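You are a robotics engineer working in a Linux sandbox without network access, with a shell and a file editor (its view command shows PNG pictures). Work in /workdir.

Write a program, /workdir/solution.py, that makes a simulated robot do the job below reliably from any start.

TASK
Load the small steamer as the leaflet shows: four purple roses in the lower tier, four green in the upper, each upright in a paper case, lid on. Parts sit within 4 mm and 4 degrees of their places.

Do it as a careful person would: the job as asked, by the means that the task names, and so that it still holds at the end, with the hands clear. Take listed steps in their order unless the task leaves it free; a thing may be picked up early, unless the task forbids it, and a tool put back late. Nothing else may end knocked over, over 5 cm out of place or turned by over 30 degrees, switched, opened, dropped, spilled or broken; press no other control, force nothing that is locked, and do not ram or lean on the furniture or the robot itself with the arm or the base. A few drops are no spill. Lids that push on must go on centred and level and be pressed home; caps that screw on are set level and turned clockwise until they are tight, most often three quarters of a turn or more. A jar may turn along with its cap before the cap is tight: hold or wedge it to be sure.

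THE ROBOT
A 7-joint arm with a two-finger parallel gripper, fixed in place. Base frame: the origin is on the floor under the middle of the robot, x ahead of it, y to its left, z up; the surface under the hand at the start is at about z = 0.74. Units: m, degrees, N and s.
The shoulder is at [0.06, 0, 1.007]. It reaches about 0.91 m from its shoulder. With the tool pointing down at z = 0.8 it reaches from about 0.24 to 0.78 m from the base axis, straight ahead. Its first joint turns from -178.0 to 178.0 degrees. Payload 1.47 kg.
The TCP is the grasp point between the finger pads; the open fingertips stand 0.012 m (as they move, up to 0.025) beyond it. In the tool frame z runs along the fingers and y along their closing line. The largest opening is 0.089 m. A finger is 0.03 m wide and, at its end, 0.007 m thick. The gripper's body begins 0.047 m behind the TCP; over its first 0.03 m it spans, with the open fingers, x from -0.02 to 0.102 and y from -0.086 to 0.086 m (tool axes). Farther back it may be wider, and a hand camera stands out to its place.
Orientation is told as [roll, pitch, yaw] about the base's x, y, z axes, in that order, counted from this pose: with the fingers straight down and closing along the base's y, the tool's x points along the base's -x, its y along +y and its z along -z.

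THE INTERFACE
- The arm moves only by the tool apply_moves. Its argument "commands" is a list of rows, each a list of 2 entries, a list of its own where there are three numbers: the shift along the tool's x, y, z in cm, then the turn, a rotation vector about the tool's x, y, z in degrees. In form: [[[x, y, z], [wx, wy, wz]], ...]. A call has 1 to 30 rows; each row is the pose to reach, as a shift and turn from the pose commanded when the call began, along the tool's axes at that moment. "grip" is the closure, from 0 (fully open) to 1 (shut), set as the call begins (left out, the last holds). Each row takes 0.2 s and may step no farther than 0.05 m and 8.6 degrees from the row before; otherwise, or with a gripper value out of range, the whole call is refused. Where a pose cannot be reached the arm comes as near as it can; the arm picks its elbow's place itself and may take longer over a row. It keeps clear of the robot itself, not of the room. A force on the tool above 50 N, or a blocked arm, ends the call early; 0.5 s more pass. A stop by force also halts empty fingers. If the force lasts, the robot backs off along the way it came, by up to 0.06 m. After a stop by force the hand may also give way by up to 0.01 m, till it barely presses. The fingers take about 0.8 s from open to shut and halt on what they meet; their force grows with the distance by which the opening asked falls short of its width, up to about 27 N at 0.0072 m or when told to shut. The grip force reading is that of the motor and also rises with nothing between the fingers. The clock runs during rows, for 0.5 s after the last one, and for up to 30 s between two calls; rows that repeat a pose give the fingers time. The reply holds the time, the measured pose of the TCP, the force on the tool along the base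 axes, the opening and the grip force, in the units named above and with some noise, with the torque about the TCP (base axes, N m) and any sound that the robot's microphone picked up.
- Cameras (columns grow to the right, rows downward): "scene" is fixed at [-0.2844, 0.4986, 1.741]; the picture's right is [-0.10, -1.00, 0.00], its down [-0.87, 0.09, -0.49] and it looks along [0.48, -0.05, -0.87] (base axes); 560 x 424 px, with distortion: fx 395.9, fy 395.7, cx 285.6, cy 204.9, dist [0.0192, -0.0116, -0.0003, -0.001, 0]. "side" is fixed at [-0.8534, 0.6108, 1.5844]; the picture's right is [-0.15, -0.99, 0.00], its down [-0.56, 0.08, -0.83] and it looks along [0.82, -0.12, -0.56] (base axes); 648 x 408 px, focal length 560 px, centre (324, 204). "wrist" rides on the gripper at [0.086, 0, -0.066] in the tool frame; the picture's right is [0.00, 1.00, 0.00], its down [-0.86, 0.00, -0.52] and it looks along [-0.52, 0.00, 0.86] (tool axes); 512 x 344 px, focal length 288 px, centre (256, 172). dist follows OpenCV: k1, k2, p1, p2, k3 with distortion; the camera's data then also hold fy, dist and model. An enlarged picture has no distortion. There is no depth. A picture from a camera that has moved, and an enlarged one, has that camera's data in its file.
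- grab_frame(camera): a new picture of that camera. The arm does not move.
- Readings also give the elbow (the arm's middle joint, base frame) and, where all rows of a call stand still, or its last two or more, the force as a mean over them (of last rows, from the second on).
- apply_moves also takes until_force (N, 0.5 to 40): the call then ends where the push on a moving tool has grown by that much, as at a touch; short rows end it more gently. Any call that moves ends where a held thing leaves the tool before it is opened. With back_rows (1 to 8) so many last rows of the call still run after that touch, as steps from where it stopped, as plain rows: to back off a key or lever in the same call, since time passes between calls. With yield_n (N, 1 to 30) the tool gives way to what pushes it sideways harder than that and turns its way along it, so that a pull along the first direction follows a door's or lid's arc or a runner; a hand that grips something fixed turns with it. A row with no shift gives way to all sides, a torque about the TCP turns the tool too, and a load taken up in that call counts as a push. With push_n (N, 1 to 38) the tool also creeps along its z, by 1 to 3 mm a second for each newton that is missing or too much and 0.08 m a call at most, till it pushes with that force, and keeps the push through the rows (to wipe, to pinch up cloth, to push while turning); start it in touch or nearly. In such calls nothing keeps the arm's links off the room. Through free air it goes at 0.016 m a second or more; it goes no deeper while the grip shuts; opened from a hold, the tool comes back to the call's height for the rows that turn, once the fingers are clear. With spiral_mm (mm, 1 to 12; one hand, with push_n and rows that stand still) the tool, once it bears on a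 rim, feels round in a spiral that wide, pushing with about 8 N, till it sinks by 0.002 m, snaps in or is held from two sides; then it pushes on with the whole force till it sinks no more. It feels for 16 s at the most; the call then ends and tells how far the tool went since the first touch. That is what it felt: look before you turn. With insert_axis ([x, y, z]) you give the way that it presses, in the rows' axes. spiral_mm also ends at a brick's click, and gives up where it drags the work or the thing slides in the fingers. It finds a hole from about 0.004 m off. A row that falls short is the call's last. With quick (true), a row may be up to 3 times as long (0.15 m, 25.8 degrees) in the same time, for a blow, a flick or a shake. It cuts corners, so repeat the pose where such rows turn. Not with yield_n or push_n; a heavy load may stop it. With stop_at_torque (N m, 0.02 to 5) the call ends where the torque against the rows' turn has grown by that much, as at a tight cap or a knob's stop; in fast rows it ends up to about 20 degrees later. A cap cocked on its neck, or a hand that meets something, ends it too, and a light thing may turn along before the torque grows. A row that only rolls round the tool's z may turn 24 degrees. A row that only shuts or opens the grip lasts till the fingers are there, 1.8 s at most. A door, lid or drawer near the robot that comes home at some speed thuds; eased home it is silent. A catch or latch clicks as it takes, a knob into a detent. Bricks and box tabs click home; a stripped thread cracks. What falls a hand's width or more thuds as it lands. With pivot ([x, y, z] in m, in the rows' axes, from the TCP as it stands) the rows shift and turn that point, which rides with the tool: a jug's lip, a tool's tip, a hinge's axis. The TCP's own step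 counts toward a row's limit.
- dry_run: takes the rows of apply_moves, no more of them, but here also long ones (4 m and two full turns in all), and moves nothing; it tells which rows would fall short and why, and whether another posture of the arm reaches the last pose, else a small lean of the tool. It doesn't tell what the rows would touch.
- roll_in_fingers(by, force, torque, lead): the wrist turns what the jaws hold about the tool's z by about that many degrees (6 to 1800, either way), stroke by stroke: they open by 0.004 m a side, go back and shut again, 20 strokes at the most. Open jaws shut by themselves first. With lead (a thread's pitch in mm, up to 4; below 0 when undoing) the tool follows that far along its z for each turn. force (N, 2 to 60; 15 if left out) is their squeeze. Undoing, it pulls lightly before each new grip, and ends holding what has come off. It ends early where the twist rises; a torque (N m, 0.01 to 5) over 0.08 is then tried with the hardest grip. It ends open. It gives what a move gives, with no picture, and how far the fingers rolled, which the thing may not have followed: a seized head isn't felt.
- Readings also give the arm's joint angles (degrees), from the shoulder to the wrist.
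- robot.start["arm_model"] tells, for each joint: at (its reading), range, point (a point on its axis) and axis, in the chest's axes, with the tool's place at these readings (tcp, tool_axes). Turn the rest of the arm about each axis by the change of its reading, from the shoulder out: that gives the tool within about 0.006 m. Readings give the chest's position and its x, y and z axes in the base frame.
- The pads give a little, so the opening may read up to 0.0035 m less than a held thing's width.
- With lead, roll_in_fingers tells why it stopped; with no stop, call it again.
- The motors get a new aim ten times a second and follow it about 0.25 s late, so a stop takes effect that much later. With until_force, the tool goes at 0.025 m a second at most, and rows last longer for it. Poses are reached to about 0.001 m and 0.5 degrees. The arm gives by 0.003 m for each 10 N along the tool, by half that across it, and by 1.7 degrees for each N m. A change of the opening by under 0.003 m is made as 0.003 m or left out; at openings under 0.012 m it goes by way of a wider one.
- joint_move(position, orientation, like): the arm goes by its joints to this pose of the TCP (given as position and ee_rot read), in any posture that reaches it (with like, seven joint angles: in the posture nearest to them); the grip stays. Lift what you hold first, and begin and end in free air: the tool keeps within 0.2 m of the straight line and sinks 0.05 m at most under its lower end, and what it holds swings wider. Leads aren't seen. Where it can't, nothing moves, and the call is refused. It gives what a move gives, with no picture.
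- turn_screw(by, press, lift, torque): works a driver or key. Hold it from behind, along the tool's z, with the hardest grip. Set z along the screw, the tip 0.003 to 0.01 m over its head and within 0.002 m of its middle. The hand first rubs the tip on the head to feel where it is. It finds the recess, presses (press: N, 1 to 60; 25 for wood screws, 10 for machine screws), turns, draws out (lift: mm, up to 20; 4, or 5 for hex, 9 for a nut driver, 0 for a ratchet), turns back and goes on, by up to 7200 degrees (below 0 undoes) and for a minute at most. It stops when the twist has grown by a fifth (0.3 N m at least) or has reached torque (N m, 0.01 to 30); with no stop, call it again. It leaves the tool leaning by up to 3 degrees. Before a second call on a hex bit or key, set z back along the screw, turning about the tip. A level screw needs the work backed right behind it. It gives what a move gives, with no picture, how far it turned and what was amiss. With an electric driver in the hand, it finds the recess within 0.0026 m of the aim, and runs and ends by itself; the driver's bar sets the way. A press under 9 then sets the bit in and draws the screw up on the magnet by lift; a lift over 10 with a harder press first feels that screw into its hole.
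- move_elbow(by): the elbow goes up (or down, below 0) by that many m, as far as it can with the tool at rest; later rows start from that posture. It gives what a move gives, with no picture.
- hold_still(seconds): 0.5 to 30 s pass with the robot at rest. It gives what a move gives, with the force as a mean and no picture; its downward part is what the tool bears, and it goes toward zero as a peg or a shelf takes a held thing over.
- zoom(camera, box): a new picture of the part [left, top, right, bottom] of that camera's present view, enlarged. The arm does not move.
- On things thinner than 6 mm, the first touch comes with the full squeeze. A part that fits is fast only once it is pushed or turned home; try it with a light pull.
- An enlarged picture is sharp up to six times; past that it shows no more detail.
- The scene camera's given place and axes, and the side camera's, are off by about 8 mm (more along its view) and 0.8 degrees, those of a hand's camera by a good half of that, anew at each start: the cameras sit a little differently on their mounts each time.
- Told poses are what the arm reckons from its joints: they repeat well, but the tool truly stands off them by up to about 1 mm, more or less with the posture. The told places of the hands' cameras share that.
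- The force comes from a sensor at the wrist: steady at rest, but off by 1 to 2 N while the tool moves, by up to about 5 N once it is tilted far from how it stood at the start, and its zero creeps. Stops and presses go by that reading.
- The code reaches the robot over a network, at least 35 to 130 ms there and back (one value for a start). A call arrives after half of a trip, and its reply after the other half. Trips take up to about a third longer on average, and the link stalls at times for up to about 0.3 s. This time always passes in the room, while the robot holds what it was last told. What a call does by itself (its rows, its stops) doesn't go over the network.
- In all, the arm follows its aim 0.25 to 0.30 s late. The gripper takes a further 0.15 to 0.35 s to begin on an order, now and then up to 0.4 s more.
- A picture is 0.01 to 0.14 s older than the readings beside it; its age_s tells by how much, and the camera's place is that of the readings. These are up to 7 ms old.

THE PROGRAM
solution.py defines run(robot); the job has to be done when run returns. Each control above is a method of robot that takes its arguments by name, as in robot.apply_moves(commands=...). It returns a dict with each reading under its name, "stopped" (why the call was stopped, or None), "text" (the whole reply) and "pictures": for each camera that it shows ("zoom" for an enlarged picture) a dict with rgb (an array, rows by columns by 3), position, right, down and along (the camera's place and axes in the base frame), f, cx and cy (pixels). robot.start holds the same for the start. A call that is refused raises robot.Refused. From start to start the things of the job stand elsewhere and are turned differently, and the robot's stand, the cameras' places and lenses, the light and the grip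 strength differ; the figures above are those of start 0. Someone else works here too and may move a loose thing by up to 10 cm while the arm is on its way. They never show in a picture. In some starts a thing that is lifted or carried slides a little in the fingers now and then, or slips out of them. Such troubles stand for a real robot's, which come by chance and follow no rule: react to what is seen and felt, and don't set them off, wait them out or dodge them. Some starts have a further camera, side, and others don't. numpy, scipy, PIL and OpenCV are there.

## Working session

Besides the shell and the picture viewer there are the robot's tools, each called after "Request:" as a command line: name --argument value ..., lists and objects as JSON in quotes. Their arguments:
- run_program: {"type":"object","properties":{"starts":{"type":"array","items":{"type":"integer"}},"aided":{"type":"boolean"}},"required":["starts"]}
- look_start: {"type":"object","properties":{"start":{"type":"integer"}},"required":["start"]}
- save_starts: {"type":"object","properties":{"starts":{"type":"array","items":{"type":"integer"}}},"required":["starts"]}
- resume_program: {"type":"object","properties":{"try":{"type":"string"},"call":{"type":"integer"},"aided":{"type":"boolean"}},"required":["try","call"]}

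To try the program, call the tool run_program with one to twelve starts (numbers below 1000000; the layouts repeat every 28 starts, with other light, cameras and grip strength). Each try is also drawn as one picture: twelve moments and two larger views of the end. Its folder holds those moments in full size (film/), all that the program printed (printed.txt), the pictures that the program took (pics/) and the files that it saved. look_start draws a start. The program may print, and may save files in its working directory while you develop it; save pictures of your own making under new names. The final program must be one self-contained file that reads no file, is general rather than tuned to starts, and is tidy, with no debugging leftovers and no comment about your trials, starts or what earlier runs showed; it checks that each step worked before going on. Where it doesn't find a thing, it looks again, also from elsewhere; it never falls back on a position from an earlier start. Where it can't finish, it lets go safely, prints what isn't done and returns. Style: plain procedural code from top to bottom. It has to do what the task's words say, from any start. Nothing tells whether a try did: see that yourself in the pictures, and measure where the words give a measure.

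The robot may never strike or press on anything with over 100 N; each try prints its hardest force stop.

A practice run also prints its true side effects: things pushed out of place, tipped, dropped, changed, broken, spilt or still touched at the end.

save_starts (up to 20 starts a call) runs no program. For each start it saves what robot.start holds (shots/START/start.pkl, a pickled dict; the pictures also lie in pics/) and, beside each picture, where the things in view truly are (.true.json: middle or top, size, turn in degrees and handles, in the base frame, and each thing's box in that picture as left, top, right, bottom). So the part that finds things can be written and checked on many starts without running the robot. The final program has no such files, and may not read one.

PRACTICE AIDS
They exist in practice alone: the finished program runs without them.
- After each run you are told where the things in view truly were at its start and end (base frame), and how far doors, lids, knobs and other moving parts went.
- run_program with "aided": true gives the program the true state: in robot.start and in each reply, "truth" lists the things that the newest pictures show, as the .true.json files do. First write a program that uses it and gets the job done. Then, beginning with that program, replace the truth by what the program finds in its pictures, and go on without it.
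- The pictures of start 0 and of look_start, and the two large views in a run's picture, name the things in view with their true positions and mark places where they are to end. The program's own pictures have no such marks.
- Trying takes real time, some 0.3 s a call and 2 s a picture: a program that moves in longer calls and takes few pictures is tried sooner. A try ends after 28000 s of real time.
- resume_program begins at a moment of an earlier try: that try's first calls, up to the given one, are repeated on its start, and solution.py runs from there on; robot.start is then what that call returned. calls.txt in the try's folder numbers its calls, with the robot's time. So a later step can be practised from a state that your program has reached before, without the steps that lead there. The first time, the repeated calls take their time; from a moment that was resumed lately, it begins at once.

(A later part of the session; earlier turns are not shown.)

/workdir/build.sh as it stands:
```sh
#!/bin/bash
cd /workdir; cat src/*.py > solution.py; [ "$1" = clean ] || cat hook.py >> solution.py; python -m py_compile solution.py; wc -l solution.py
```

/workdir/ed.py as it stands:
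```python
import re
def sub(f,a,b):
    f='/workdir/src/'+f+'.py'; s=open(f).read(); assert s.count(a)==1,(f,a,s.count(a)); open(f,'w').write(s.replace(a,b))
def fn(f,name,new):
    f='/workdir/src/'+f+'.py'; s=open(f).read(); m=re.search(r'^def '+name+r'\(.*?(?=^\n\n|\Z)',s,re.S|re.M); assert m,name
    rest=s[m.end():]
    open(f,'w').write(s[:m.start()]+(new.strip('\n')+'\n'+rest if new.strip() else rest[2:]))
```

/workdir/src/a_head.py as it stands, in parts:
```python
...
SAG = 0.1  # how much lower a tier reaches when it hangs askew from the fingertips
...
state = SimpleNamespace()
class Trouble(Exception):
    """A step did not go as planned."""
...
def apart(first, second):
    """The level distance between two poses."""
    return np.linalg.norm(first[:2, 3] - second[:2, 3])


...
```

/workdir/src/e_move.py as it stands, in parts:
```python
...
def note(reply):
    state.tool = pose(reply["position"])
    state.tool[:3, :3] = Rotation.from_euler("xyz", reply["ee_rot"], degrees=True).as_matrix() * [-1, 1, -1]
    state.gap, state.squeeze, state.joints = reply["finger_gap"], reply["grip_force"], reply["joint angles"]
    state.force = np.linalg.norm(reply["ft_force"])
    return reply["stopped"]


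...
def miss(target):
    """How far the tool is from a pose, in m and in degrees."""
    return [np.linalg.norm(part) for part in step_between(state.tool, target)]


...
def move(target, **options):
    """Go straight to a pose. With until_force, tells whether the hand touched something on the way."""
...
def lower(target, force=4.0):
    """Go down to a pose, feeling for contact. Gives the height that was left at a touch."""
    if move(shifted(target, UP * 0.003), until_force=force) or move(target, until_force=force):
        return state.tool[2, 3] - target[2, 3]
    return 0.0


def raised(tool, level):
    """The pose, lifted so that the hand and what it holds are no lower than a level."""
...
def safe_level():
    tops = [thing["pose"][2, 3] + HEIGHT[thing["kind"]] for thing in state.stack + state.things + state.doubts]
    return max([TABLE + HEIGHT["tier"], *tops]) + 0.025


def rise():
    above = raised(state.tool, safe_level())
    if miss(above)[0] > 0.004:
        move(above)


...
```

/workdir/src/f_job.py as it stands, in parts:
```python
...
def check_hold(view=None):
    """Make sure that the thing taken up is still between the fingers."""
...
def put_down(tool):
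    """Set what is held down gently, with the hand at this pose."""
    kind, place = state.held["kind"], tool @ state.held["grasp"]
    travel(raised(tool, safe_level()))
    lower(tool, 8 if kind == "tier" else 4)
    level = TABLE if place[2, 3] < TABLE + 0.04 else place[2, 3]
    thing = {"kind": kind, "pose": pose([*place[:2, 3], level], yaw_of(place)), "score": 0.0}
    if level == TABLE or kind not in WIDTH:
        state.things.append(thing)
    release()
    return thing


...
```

Request:
run_program --starts '[2,9,74,7,11,12,13,14]' --aided true

```text
start 2: the program crashed; ended at 114 s after 53 calls; force stops 0; side effects: none; picture: runs/040_start2/film.png
truly, at the start (base frame, m): small steamer pan middle [0.595, 0.458, 0.77], turned -45.0 degrees; small steamer tier middle [0.392, 0.614, 0.776], turned -43.0 degrees; paper case middle [0.332, 0.437, 0.748], turned -41.0 degrees; purple dough rose middle [0.677, 0.028, 0.758], turned 148.0 degrees; paper case middle [0.292, 0.512, 0.748], turned -37.0 degrees; purple dough rose middle [0.634, 0.184, 0.758], turned -53.0 degrees; paper case middle [0.219, 0.585, 0.748], turned -11.0 degrees; purple dough rose middle [0.872, 0.121, 0.758], turned 55.0 degrees; paper case middle [0.031, 0.66, 0.748], turned 21.0 degrees; purple dough rose middle [0.837, 0.055, 0.758], turned 44.0 degrees; small steamer tier middle [0.752, 0.25, 0.776], turned -45.0 degrees; paper case middle [0.248, 0.414, 0.748], turned -144.0 degrees; green dough rose middle [0.565, 0.224, 0.758], turned -80.0 degrees; paper case middle [0.242, 0.742, 0.748], turned 130.0 degrees; green dough rose middle [0.501, 0.132, 0.758], turned 127.0 degrees; paper case middle [0.146, 0.495, 0.748], turned -7.0 degrees
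truly, at the end (base frame, m): small steamer pan middle [0.596, 0.458, 0.77], turned -45.0 degrees; small steamer tier middle [0.597, 0.459, 0.825], turned -45.0 degrees; paper case middle [0.332, 0.437, 0.748], turned -41.0 degrees; purple dough rose middle [0.677, 0.028, 0.758], turned 148.0 degrees; paper case middle [0.292, 0.512, 0.748], turned -37.0 degrees; purple dough rose middle [0.634, 0.184, 0.758], turned -53.0 degrees; paper case middle [0.219, 0.585, 0.748], turned -11.0 degrees; purple dough rose middle [0.872, 0.121, 0.758], turned 55.0 degrees; paper case middle [0.031, 0.66, 0.748], turned 21.0 degrees; purple dough rose middle [0.837, 0.055, 0.758], turned 44.0 degrees; small steamer tier middle [0.752, 0.25, 0.776], turned -45.0 degrees; paper case middle [0.248, 0.414, 0.748], turned -144.0 degrees; green dough rose middle [0.565, 0.224, 0.758], turned -80.0 degrees; paper case middle [0.242, 0.742, 0.748], turned 130.0 degrees; green dough rose middle [0.501, 0.132, 0.758], turned 127.0 degrees; paper case middle [0.146, 0.495, 0.748], turned -7.0 degrees
[52] TODO ['off', 'drop', 'off']
[83] MISCHIEF 1 off
[108] MISCHIEF push 3.897863683211998
Traceback (most recent call last):
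  File "solution.py", line 1531, in run
    if ok and rng.random() < 0.5: push()
                                  ~~~~^^
  File "solution.py", line 1523, in push
    print("MISCHIEF push", best[0]); travel(best[1], 0.0); move(best[2]); move(best[1]); rise()
                                     ~~~~~~^^^^^^^^^^^^^^
  File "solution.py", line 764, in travel
    raise Trouble("the hand touched something on its way down")
<run_path>.Trouble: the hand touched something on its way down

start 9: the program crashed; ended at 197 s after 89 calls; force stops 0; side effects: none; picture: runs/040_start9/film.png
truly, at the start (base frame, m): small steamer pan middle [0.525, 0.417, 0.77], turned -43.0 degrees; small steamer tier middle [0.303, 0.758, 0.776], turned -146.0 degrees; paper case middle [0.14, 0.443, 0.748], turned -156.0 degrees; purple dough rose middle [0.582, 0.157, 0.758], turned -146.0 degrees; paper case middle [0.169, 0.539, 0.748], turned 102.0 degrees; purple dough rose middle [0.616, -0.013, 0.758], turned 142.0 degrees; paper case middle [-0.08, 0.637, 0.748], turned -143.0 degrees; purple dough rose middle [0.798, -0.08, 0.758], turned 150.0 degrees; paper case middle [0.092, 0.601, 0.748], turned -7.0 degrees; purple dough rose middle [0.715, 0.066, 0.758], turned -146.0 degrees; small steamer tier middle [0.783, 0.233, 0.776], turned -42.0 degrees; paper case middle [0.204, 0.366, 0.748], turned -33.0 degrees; green dough rose middle [0.519, 0.207, 0.758], turned 23.0 degrees; paper case middle [0.342, 0.516, 0.748], turned -71.0 degrees; green dough rose middle [0.422, 0.156, 0.758], turned 29.0 degrees; paper case middle [0.012, 0.554, 0.748], turned 27.0 degrees
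truly, at the end (base frame, m): small steamer pan middle [0.526, 0.417, 0.77], turned -43.0 degrees; small steamer tier middle [0.303, 0.758, 0.776], turned -146.0 degrees; paper case middle [0.14, 0.443, 0.748], turned -156.0 degrees; purple dough rose middle [0.582, 0.157, 0.758], turned -146.0 degrees; paper case middle [0.169, 0.539, 0.748], turned 102.0 degrees; purple dough rose middle [0.616, -0.013, 0.758], turned 142.0 degrees; paper case middle [-0.08, 0.637, 0.748], turned -143.0 degrees; purple dough rose middle [0.798, -0.08, 0.758], turned 150.0 degrees; paper case middle [0.092, 0.601, 0.748], turned -7.0 degrees; purple dough rose middle [0.715, 0.066, 0.758], turned -146.0 degrees; small steamer tier middle [0.527, 0.417, 0.825], turned -43.0 degrees; paper case middle [0.204, 0.366, 0.748], turned -33.0 degrees; green dough rose middle [0.519, 0.207, 0.758], turned 23.0 degrees; paper case middle [0.342, 0.516, 0.748], turned -71.0 degrees; green dough rose middle [0.422, 0.156, 0.758], turned 29.0 degrees; paper case middle [0.012, 0.554, 0.748], turned 27.0 degrees
[82] TODO ['off', 'drop', 'drop']
[119] MISCHIEF 1 off
[144] Setback: the tier test
[190] MISCHIEF push 2.188438847809658
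Traceback (most recent call last):
  File "solution.py", line 1531, in run
    if ok and rng.random() < 0.5: push()
                                  ~~~~^^
  File "solution.py", line 1523, in push
    print("MISCHIEF push", best[0]); travel(best[1], 0.0); move(best[2]); move(best[1]); rise()
                                     ~~~~~~^^^^^^^^^^^^^^
  File "solution.py", line 764, in travel
    raise Trouble("the hand touched something on its way down")
<run_path>.Trouble: the hand touched something on its way down

start 74: the program ran to its end; ended at 457 s after 245 calls; force stops 0; side effects: none; picture: runs/040_start74/film.png
truly, at the start (base frame, m): small steamer pan middle [0.533, 0.433, 0.77], turned 47.0 degrees; small steamer tier middle [0.295, 0.698, 0.776], turned -43.0 degrees; paper case middle [0.348, 0.515, 0.748], turned 120.0 degrees; purple dough rose middle [0.431, 0.163, 0.758], turned 128.0 degrees; paper case middle [0.264, 0.473, 0.748], turned -13.0 degrees; purple dough rose middle [0.543, 0.169, 0.758], turned -138.0 degrees; paper case middle [0.185, 0.552, 0.748], turned -14.0 degrees; purple dough rose middle [0.648, 0.1, 0.758], turned -131.0 degrees; paper case middle [0.096, 0.688, 0.748], turned -24.0 degrees; purple dough rose middle [0.804, 0.102, 0.758], turned 177.0 degrees; small steamer tier middle [0.68, 0.248, 0.776], turned -45.0 degrees; paper case middle [0.207, 0.353, 0.748], turned -148.0 degrees; green dough rose middle [0.515, 0.074, 0.758], turned 58.0 degrees; paper case middle [0.159, 0.461, 0.748], turned -39.0 degrees; green dough rose middle [0.629, -0.085, 0.758], turned 2.0 degrees; paper case middle [0.048, 0.526, 0.748], turned -26.0 degrees
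truly, at the end (base frame, m): small steamer pan middle [0.511, 0.452, 0.77], turned 48.0 degrees; small steamer tier middle [0.509, 0.453, 0.886], turned -132.0 degrees; paper case middle [0.348, 0.515, 0.748], turned 120.0 degrees; purple dough rose middle [0.431, 0.163, 0.758], turned 128.0 degrees; paper case middle [0.264, 0.473, 0.748], turned -13.0 degrees; purple dough rose middle [0.543, 0.169, 0.758], turned -138.0 degrees; paper case middle [0.185, 0.552, 0.748], turned -14.0 degrees; purple dough rose middle [0.648, 0.1, 0.758], turned -131.0 degrees; paper case middle [0.096, 0.688, 0.748], turned -24.0 degrees; purple dough rose middle [0.804, 0.102, 0.758], turned 177.0 degrees; small steamer tier middle [0.509, 0.452, 0.825], turned 48.0 degrees; paper case middle [0.207, 0.353, 0.748], turned -148.0 degrees; green dough rose middle [0.515, 0.074, 0.758], turned 58.0 degrees; paper case middle [0.159, 0.461, 0.748], turned -39.0 degrees; green dough rose middle [0.629, -0.085, 0.758], turned 2.0 degrees; paper case middle [0.048, 0.526, 0.748], turned -26.0 degrees
[47] TODO ['shallow', 'drop', 'off']
[74] MISCHIEF shallow
[84] Setback: the tier has slid in the fingers
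[187] MISCHIEF push 1.7962529474842852
[211] Setback: the steamer is not where it was
[236] MISCHIEF 2 drop
[256] Setback: the tier is not in the hand
[322] MISCHIEF 3 off
[336] Setback: the lid test
[401] Setback: something is in the way on the steamer
[454] RESULT True

start 7: the program crashed; ended at 192 s after 87 calls; force stops 0; side effects: none; picture: runs/040_start7/film.png
truly, at the start (base frame, m): small steamer pan middle [0.595, 0.437, 0.77], turned -42.0 degrees; small steamer tier middle [0.381, 0.619, 0.776], turned -47.0 degrees; paper case middle [0.341, 0.432, 0.748], turned -177.0 degrees; purple dough rose middle [0.61, 0.212, 0.758], turned 23.0 degrees; paper case middle [0.249, 0.781, 0.748], turned -94.0 degrees; purple dough rose middle [0.71, 0.12, 0.758], turned 153.0 degrees; paper case middle [0.253, 0.531, 0.748], turned -127.0 degrees; purple dough rose middle [0.716, -0.117, 0.758], turned 110.0 degrees; paper case middle [0.208, 0.69, 0.748], turned 167.0 degrees; purple dough rose middle [0.86, 0.02, 0.758], turned 142.0 degrees; small steamer tier middle [0.797, 0.256, 0.776], turned -51.0 degrees; paper case middle [0.301, 0.329, 0.748], turned -48.0 degrees; green dough rose middle [0.527, 0.174, 0.758], turned -126.0 degrees; paper case middle [0.225, 0.386, 0.748], turned 33.0 degrees; green dough rose middle [0.608, 0.054, 0.758], turned 37.0 degrees; paper case middle [0.166, 0.488, 0.748], turned -29.0 degrees
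truly, at the end (base frame, m): small steamer pan middle [0.595, 0.437, 0.77], turned -42.0 degrees; small steamer tier middle [0.594, 0.438, 0.825], turned -42.0 degrees; paper case middle [0.341, 0.432, 0.748], turned -177.0 degrees; purple dough rose middle [0.61, 0.212, 0.758], turned 23.0 degrees; paper case middle [0.249, 0.781, 0.748], turned -94.0 degrees; purple dough rose middle [0.71, 0.12, 0.758], turned 153.0 degrees; paper case middle [0.253, 0.531, 0.748], turned -127.0 degrees; purple dough rose middle [0.716, -0.117, 0.758], turned 110.0 degrees; paper case middle [0.208, 0.69, 0.748], turned 167.0 degrees; purple dough rose middle [0.86, 0.02, 0.758], turned 142.0 degrees; small steamer tier middle [0.797, 0.256, 0.776], turned -51.0 degrees; paper case middle [0.301, 0.329, 0.748], turned -48.0 degrees; green dough rose middle [0.527, 0.174, 0.758], turned -126.0 degrees; paper case middle [0.225, 0.386, 0.748], turned 33.0 degrees; green dough rose middle [0.608, 0.054, 0.758], turned 37.0 degrees; paper case middle [0.166, 0.488, 0.748], turned -29.0 degrees
[76] TODO ['shallow', 'drop', 'off']
[97] MISCHIEF shallow
[106] Setback: the tier has slid in the fingers
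[184] MISCHIEF push 3.2692525377025854
Traceback (most recent call last):
  File "solution.py", line 1531, in run
    if ok and rng.random() < 0.5: push()
                                  ~~~~^^
  File "solution.py", line 1523, in push
    print("MISCHIEF push", best[0]); travel(best[1], 0.0); move(best[2]); move(best[1]); rise()
                                     ~~~~~~^^^^^^^^^^^^^^
  File "solution.py", line 764, in travel
    raise Trouble("the hand touched something on its way down")
<run_path>.Trouble: the hand touched something on its way down

start 11: the program ran to its end; ended at 439 s after 207 calls; force stops 0; side effects: none; picture: runs/040_start11/film.png
truly, at the start (base frame, m): small steamer pan middle [0.496, 0.47, 0.77], turned 44.0 degrees; small steamer tier middle [0.265, 0.761, 0.776], turned -140.0 degrees; paper case middle [0.403, 0.672, 0.748], turned 157.0 degrees; purple dough rose middle [0.419, 0.242, 0.758], turned -75.0 degrees; paper case middle [0.329, 0.602, 0.748], turned 172.0 degrees; purple dough rose middle [0.525, 0.201, 0.758], turned 69.0 degrees; paper case middle [0.15, 0.575, 0.748], turned -15.0 degrees; purple dough rose middle [0.614, 0.021, 0.758], turned 58.0 degrees; paper case middle [0.016, 0.744, 0.748], turned 100.0 degrees; purple dough rose middle [0.748, 0.047, 0.758], turned -179.0 degrees; small steamer tier middle [0.668, 0.315, 0.776], turned -38.0 degrees; paper case middle [0.27, 0.524, 0.748], turned 36.0 degrees; green dough rose middle [0.379, 0.156, 0.758], turned -163.0 degrees; paper case middle [0.189, 0.43, 0.748], turned -14.0 degrees; green dough rose middle [0.458, 0.122, 0.758], turned 21.0 degrees; paper case middle [0.039, 0.639, 0.748], turned -31.0 degrees
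truly, at the end (base frame, m): small steamer pan middle [0.496, 0.47, 0.77], turned 44.0 degrees; small steamer tier middle [0.497, 0.471, 0.886], turned -136.0 degrees; paper case middle [0.403, 0.672, 0.748], turned 157.0 degrees; purple dough rose middle [0.419, 0.242, 0.758], turned -75.0 degrees; paper case middle [0.329, 0.602, 0.748], turned 172.0 degrees; purple dough rose middle [0.525, 0.201, 0.758], turned 69.0 degrees; paper case middle [0.15, 0.575, 0.748], turned -15.0 degrees; purple dough rose middle [0.614, 0.021, 0.758], turned 58.0 degrees; paper case middle [0.016, 0.744, 0.748], turned 100.0 degrees; purple dough rose middle [0.748, 0.047, 0.758], turned -179.0 degrees; small steamer tier middle [0.497, 0.47, 0.825], turned 44.0 degrees; paper case middle [0.27, 0.524, 0.748], turned 36.0 degrees; green dough rose middle [0.379, 0.156, 0.758], turned -163.0 degrees; paper case middle [0.189, 0.43, 0.748], turned -14.0 degrees; green dough rose middle [0.458, 0.122, 0.758], turned 21.0 degrees; paper case middle [0.039, 0.639, 0.748], turned -31.0 degrees
[60] TODO ['drop', 'shallow', 'drop']
[98] MISCHIEF 1 drop
[116] Setback: the tier has slid in the fingers
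[216] MISCHIEF shallow
[224] Setback: the tier has slid in the fingers
[335] MISCHIEF 3 drop
[349] Setback: the lid is not in the hand
[436] RESULT True

start 12: the program ran to its end; ended at 524 s after 265 calls; force stops 0; side effects: mini case is still touched; picture: runs/040_start12/film.png
truly, at the start (base frame, m): small steamer pan middle [0.661, -0.042, 0.77], turned -86.0 degrees; small steamer tier middle [0.696, 0.333, 0.776], turned 75.0 degrees; paper case middle [0.599, 0.144, 0.748], turned 28.0 degrees; purple dough rose middle [0.379, -0.274, 0.758], turned 16.0 degrees; paper case middle [0.423, 0.213, 0.748], turned -92.0 degrees; purple dough rose middle [0.491, -0.269, 0.758], turned -33.0 degrees; paper case middle [0.398, 0.3, 0.748], turned -149.0 degrees; purple dough rose middle [0.629, -0.476, 0.758], turned 0.0 degrees; paper case middle [0.444, 0.486, 0.748], turned -125.0 degrees; purple dough rose middle [0.553, -0.567, 0.758], turned 32.0 degrees; small steamer tier middle [0.654, -0.302, 0.776], turned -81.0 degrees; paper case middle [0.486, 0.3, 0.748], turned 10.0 degrees; green dough rose middle [0.5, -0.181, 0.758], turned 125.0 degrees; paper case middle [0.707, 0.139, 0.748], turned -130.0 degrees; green dough rose middle [0.505, -0.35, 0.758], turned 42.0 degrees; paper case middle [0.414, 0.394, 0.748], turned -121.0 degrees
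truly, at the end (base frame, m): small steamer pan middle [0.663, -0.042, 0.77], turned -86.0 degrees; small steamer tier middle [0.665, -0.043, 0.886], turned -85.0 degrees; paper case middle [0.599, 0.144, 0.748], turned 28.0 degrees; purple dough rose middle [0.379, -0.274, 0.758], turned 16.0 degrees; paper case middle [0.423, 0.213, 0.748], turned -92.0 degrees; purple dough rose middle [0.491, -0.269, 0.758], turned -33.0 degrees; paper case middle [0.397, 0.3, 0.748], turned -149.0 degrees; purple dough rose middle [0.629, -0.476, 0.758], turned 0.0 degrees; paper case middle [0.444, 0.486, 0.748], turned -125.0 degrees; purple dough rose middle [0.553, -0.567, 0.758], turned 32.0 degrees; small steamer tier middle [0.664, -0.042, 0.825], turned -86.0 degrees; paper case middle [0.437, 0.298, 0.76], turned 11.0 degrees; green dough rose middle [0.5, -0.181, 0.758], turned 125.0 degrees; paper case middle [0.707, 0.139, 0.748], turned -130.0 degrees; green dough rose middle [0.505, -0.35, 0.758], turned 42.0 degrees; paper case middle [0.414, 0.394, 0.748], turned -121.0 degrees
[62] TODO ['off', 'drop', 'off']
[96] MISCHIEF 1 off
[209] MISCHIEF 2 drop
[240] Setback: the tier touched something on its way
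[268] Setback: the tier is not in the hand
[398] Setback: the lid is not in the hand
[435] MISCHIEF 3 off
[521] RESULT True

start 13: the program ran to its end; ended at 414 s after 235 calls; force stops 0; side effects: none; picture: runs/040_start13/film.png
truly, at the start (base frame, m): small steamer pan middle [0.475, 0.418, 0.77], turned -57.0 degrees; small steamer tier middle [0.265, 0.592, 0.776], turned -50.0 degrees; paper case middle [-0.036, 0.527, 0.748], turned -84.0 degrees; purple dough rose middle [0.515, 0.08, 0.758], turned -18.0 degrees; paper case middle [0.229, 0.393, 0.748], turned 41.0 degrees; purple dough rose middle [0.479, 0.169, 0.758], turned -25.0 degrees; paper case middle [0.183, 0.808, 0.748], turned -2.0 degrees; purple dough rose middle [0.658, -0.15, 0.758], turned 12.0 degrees; paper case middle [0.112, 0.529, 0.748], turned 17.0 degrees; purple dough rose middle [0.581, 0.037, 0.758], turned -16.0 degrees; small steamer tier middle [0.646, 0.215, 0.776], turned -45.0 degrees; paper case middle [0.158, 0.313, 0.748], turned 70.0 degrees; green dough rose middle [0.534, -0.053, 0.758], turned 31.0 degrees; paper case middle [0.135, 0.406, 0.748], turned -41.0 degrees; green dough rose middle [0.759, 0.07, 0.758], turned 92.0 degrees; paper case middle [0.034, 0.47, 0.748], turned -122.0 degrees
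truly, at the end (base frame, m): small steamer pan middle [0.474, 0.419, 0.77], turned -58.0 degrees; small steamer tier middle [0.474, 0.419, 0.825], turned -59.0 degrees; paper case middle [-0.036, 0.527, 0.748], turned -84.0 degrees; purple dough rose middle [0.515, 0.08, 0.758], turned -18.0 degrees; paper case middle [0.229, 0.393, 0.748], turned 41.0 degrees; purple dough rose middle [0.479, 0.169, 0.758], turned -25.0 degrees; paper case middle [0.183, 0.808, 0.748], turned -2.0 degrees; purple dough rose middle [0.658, -0.15, 0.758], turned 12.0 degrees; paper case middle [0.112, 0.529, 0.748], turned 17.0 degrees; purple dough rose middle [0.581, 0.037, 0.758], turned -16.0 degrees; small steamer tier middle [0.475, 0.419, 0.886], turned 121.0 degrees; paper case middle [0.158, 0.313, 0.748], turned 70.0 degrees; green dough rose middle [0.534, -0.053, 0.758], turned 31.0 degrees; paper case middle [0.135, 0.406, 0.748], turned -41.0 degrees; green dough rose middle [0.759, 0.07, 0.758], turned 92.0 degrees; paper case middle [0.034, 0.47, 0.748], turned -122.0 degrees
[66] TODO ['off', 'off', 'drop']
[99] MISCHIEF 1 off
[120] Setback: the tier test
[226] MISCHIEF 2 off
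[352] MISCHIEF 3 drop
[366] Setback: the lid is not in the hand
[411] RESULT True

start 14: the program crashed; ended at 169 s after 82 calls; force stops 0; side effects: none; picture: runs/040_start14/film.png
truly, at the start (base frame, m): small steamer pan middle [0.48, 0.445, 0.77], turned -40.0 degrees; small steamer tier middle [0.279, 0.62, 0.776], turned 43.0 degrees; paper case middle [0.24, 0.424, 0.748], turned 140.0 degrees; purple dough rose middle [0.544, 0.249, 0.758], turned 87.0 degrees; paper case middle [0.18, 0.477, 0.748], turned -25.0 degrees; purple dough rose middle [0.552, -0.055, 0.758], turned -108.0 degrees; paper case middle [0.087, 0.572, 0.748], turned -114.0 degrees; purple dough rose middle [0.656, -0.168, 0.758], turned 44.0 degrees; paper case middle [0.121, 0.753, 0.748], turned 161.0 degrees; purple dough rose middle [0.661, 0.336, 0.758], turned 130.0 degrees; small steamer tier middle [0.766, 0.169, 0.776], turned 100.0 degrees; paper case middle [0.183, 0.363, 0.748], turned -34.0 degrees; green dough rose middle [0.44, 0.103, 0.758], turned 136.0 degrees; paper case middle [0.114, 0.405, 0.748], turned -141.0 degrees; green dough rose middle [0.588, 0.312, 0.758], turned 26.0 degrees; paper case middle [0.02, 0.504, 0.748], turned 18.0 degrees
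truly, at the end (base frame, m): small steamer pan middle [0.48, 0.445, 0.77], turned -40.0 degrees; small steamer tier middle [0.481, 0.444, 0.825], turned -39.0 degrees; paper case middle [0.24, 0.424, 0.748], turned 140.0 degrees; purple dough rose middle [0.544, 0.249, 0.758], turned 87.0 degrees; paper case middle [0.18, 0.477, 0.748], turned -25.0 degrees; purple dough rose middle [0.552, -0.055, 0.758], turned -108.0 degrees; paper case middle [0.087, 0.572, 0.748], turned -114.0 degrees; purple dough rose middle [0.656, -0.168, 0.758], turned 44.0 degrees; paper case middle [0.121, 0.753, 0.748], turned 161.0 degrees; purple dough rose middle [0.661, 0.336, 0.758], turned 130.0 degrees; small steamer tier middle [0.766, 0.169, 0.776], turned 100.0 degrees; paper case middle [0.183, 0.363, 0.748], turned -34.0 degrees; green dough rose middle [0.44, 0.103, 0.758], turned 136.0 degrees; paper case middle [0.114, 0.405, 0.748], turned -141.0 degrees; green dough rose middle [0.588, 0.312, 0.758], turned 26.0 degrees; paper case middle [0.02, 0.504, 0.748], turned 18.0 degrees
[64] TODO ['off', 'off', 'drop']
[100] MISCHIEF 1 off
[119] Setback: the tier test
[163] MISCHIEF push 2.1254400301021015
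Traceback (most recent call last):
  File "solution.py", line 1531, in run
    if ok and rng.random() < 0.5: push()
                                  ~~~~^^
  File "solution.py", line 1523, in push
    print("MISCHIEF push", best[0]); travel(best[1], 0.0); move(best[2]); move(best[1]); rise()
                                     ~~~~~~^^^^^^^^^^^^^^
  File "solution.py", line 764, in travel
    raise Trouble("the hand touched something on its way down")
<run_path>.Trouble: the hand touched something on its way down
```

```bash
cd /workdir && ./L 040_start12 385 440 | grep -v VIEW | cut -c1-170; ./L 040_start12 510 530
```

```text
[388] take_square/travel/move 8 p [ -4. -11.] [391. 872.] err [-0.4 0.9 0.4] 0.2 gap 0.0499 0.1 F [0.5, -0.2, 0.3] 
[389] take_square/grasp/grasp/settle/move 2 p [ -4. -11.] [391. 872.] err [ 0.2 -0.3 -0.2] 0.3 gap 0.0499 0.0 F [0.6, -0.1, 0.2] 
[392] take_square/grasp/grasp/lower/move 6 p [ -4. -11.] [391. 820.] err [-0.1 -0.2 -0.2] 0.3 gap 0.0499 0.2 F [0.6, -0.2, 0.0] 
[393] take_square/grasp/grasp/lower/move 3 p [ -4. -11.] [391. 817.] err [-0.2 -0.4 0. ] 0.3 gap 0.0499 0.0 F [0.8, -0.1, 0.4] 
[395] take_square/grasp/grasp/close_on/set_gap 1 p [ -4. -11.] [391. 817.] err [-0.3 0. 0. ] 0.4 gap 0.0296 28.2 F [0.3, -0.1, 0.4] 
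[398] take_square/move 7 p [ -4. -11.] [391. 847.] err [0.5 0.4 0.8] 0.2 gap 0.0 20.6 F [0.4, -0.2, 0.1] stopped in row 7: the held thing left the tool 
[398] Setback: the lid is not in the hand
[400] rerise/move 9 p [ -4. -11.] [391. 972.] err [-0.2 0.3 0.2] 0.1 gap 0.0 20.7 F [0.5, -0.3, -0.1] 
[403] relook_again/look_at/travel/move 8 p [-4. -0.] [ 352. 1059.] err [ 0.3 0.1 -0.3] 0.4 gap 0.0889 0.1 F [0.8, -2.6, -1.5] 
[406] inspect/inspect/look_at/travel/move 11 p [-4. 0.] [572. 987.] err [-0.5 0.3 -0.3] 0.2 gap 0.0889 0.0 F [1.0, -2.3, -1.5] 
[408] locate/search/travel/move 8 p [-4. 0.] [ 530. 1080.] err [ 0.3 -0.1 0.3] 0.1 gap 0.0889 0.0 F [1.0, -2.4, -1.7] 
[411] measure/look_at/travel/move 11 p [ -2. -47.] [375. 964.] err [-0.2 -0.6 -0.3] 0.1 gap 0.0889 0.0 F [0.3, -3.6, -1.3] 
[416] measure/look_at/travel/move 19 p [-6. 47.] [375. 965.] err [-0.2 0.3 -0. ] 0.2 gap 0.0889 0.0 F [1.2, 0.2, -0.9] 
[421] take_square/travel/move 14 p [ -4. -11.] [391. 960.] err [ 0.2 -0.1 0.1] 0.4 gap 0.0499 0.1 F [0.5, -0.1, -0.1] 
[425] take_square/travel/move 8 p [ -4. -12.] [390. 872.] err [-0.2 0.8 -0.1] 0.3 gap 0.0499 0.1 F [0.7, -0.1, 0.0] 
[428] take_square/grasp/grasp/lower/move 6 p [ -4. -12.] [390. 820.] err [-0.4 0.2 0.2] 0.3 gap 0.0499 0.0 F [0.7, -0.2, 0.0] 
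[429] take_square/grasp/grasp/lower/move 3 p [ -4. -11.] [391. 817.] err [ 0.8 -0.6 0.2] 0.4 gap 0.0499 0.1 F [0.8, -0.1, 0.0] 
[431] take_square/grasp/grasp/close_on/set_gap 1 p [ -4. -11.] [391. 817.] err [-0.1 0.5 0.1] 0.1 gap 0.0296 28.0 F [0.3, -0.1, 0.2] 
[435] take_square/move 7 p [ -4. -11.] [391. 847.] err [-0.2 -0.3 0. ] 0.1 gap 0.0296 28.0 F [0.6, 0.0, -2.4] 
[435] MISCHIEF 3 off
[438] seat_square/travel/rise/move 15 p [ -4. -11.] [ 391. 1025.] err [ 0.2 0.1 -0. ] 0.0 gap 0.0296 28.0 F [0.7, -0.2, -2.3] 
[510] seat_square/lower/move 3 p [-4. -7.] [606. 990.] err [-0.4 0. 0.4] 0.1 gap 0.0299 27.9 F [1.8, -1.3, -2.1] 
[511] seat_square/move 4 p [-4. -7.] [606. 989.] err [-0.4 0. 7.3] 0.1 gap 0.0299 27.9 F [0.9, -0.9, -2.0] stopped in row 2: the force on the tool changed by as much as was asked; the commanded pose n
[512] seat_square/release/release/set_gap 1 p [-4. -7.] [606. 990.] err [0. 0. 0.1] 0.0 gap 0.0499 0.1 F [0.9, -0.6, -0.2] 
[514] seat_square/release/release/rise/move 6 p [-4. -7.] [ 607. 1031.] err [ 0.5 0. -0.3] 0.0 gap 0.0499 0.1 F [0.9, -0.6, -0.1] 
[517] measure_on_steamer/measure_on_steamer/look_at/travel/move 11 p [ -3. -47.] [ 592. 1105.] err [ 0.4 -0. 0.5] 0.4 gap 0.0889 0.0 F [0.5, -3.7, -1.2] 
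[517] VIEW 61 measure_on_steamer/measure_on_steamer/look_at
[521] measure_on_steamer/measure_on_steamer/look_at/travel/move 20 p [-6. 46.] [ 592. 1105.] err [-0.3 -0.3 -0.3] 0.4 gap 0.0889 0.1 F [1.6, -0.1, -0.9] 
[521] VIEW 62 measure_on_steamer/measure_on_steamer/look_at
[521] seated True lid [-0.6 1.8 0. ] [ 0. 0. -0.08] from pan [1.1 2.3]
[521] RESULT True
[522] take_posture/move 2 p [-5. 46.] [ 592. 1105.] err [0. 0.1 0. ] 0.0 gap 0.0889 0.1 F [1.4, -0.2, -0.9] 
```

View /workdir/runs/040_start12/film.png

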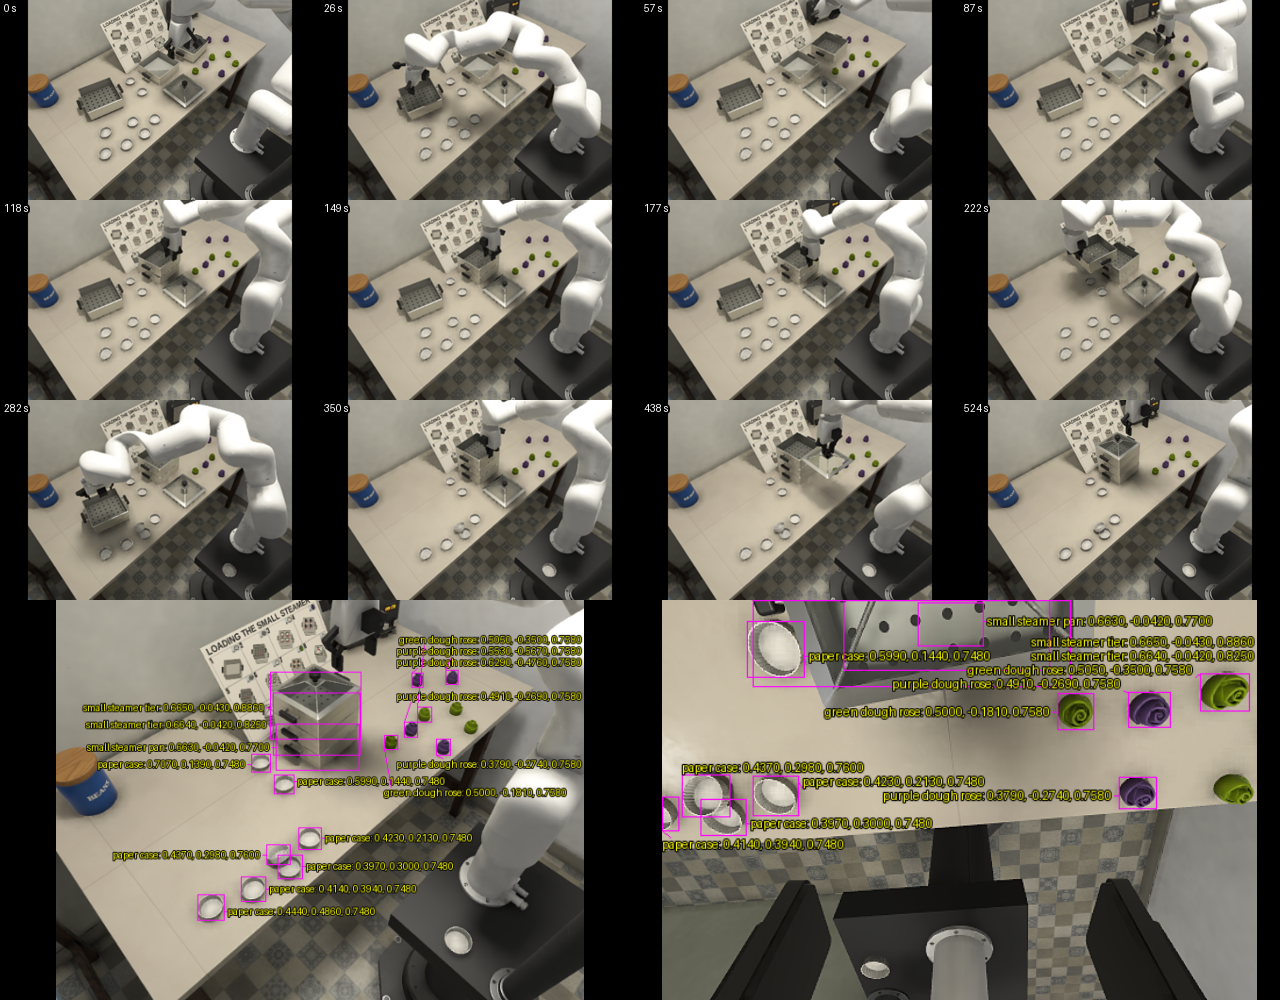

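```bash
cd /workdir && cat > e3.py <<'E'
from ed import *
fn('e_move','travel','''
def carry_tier(target):
    """Carry a tier across feeling for contact, as it may swing down in the fingers.

    The force reading drifts as the hand turns, so a stop counts only if it keeps coming.
    """
    for _ in range(3):
        check_hold()
        if not move(target, until_force=3):
            return
    state.held["sag"] = SAG
    raise Trouble("the tier touched something on its way")


def travel(target, gap=None):
    """Go up, across and down to a pose; the fingers take the given opening on the way across."""
    rise()
    above = raised(target, safe_level())
    if state.held and state.held["kind"] == "tier":
        carry_tier(above)
    else:
        move(above, gap=gap)
    if abs(state.joints[2]) > 35:
        note(state.robot.move_elbow(by=0.3))
    if above[2, 3] > target[2, 3] + 0.001 and move(target, until_force=5):
        raise Trouble("the hand touched something on its way down")
''')
sub('f_job','''    travel(raised(tool, safe_level()))
    lower(tool, 8 if''','''    if apart(state.tool, tool) > 0.005 or miss(tool)[1] > 20:
        travel(raised(tool, safe_level()))
    lower(tool, 8 if''')
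E
python e3.py; ./build.sh
```

```text
1498 solution.py
```

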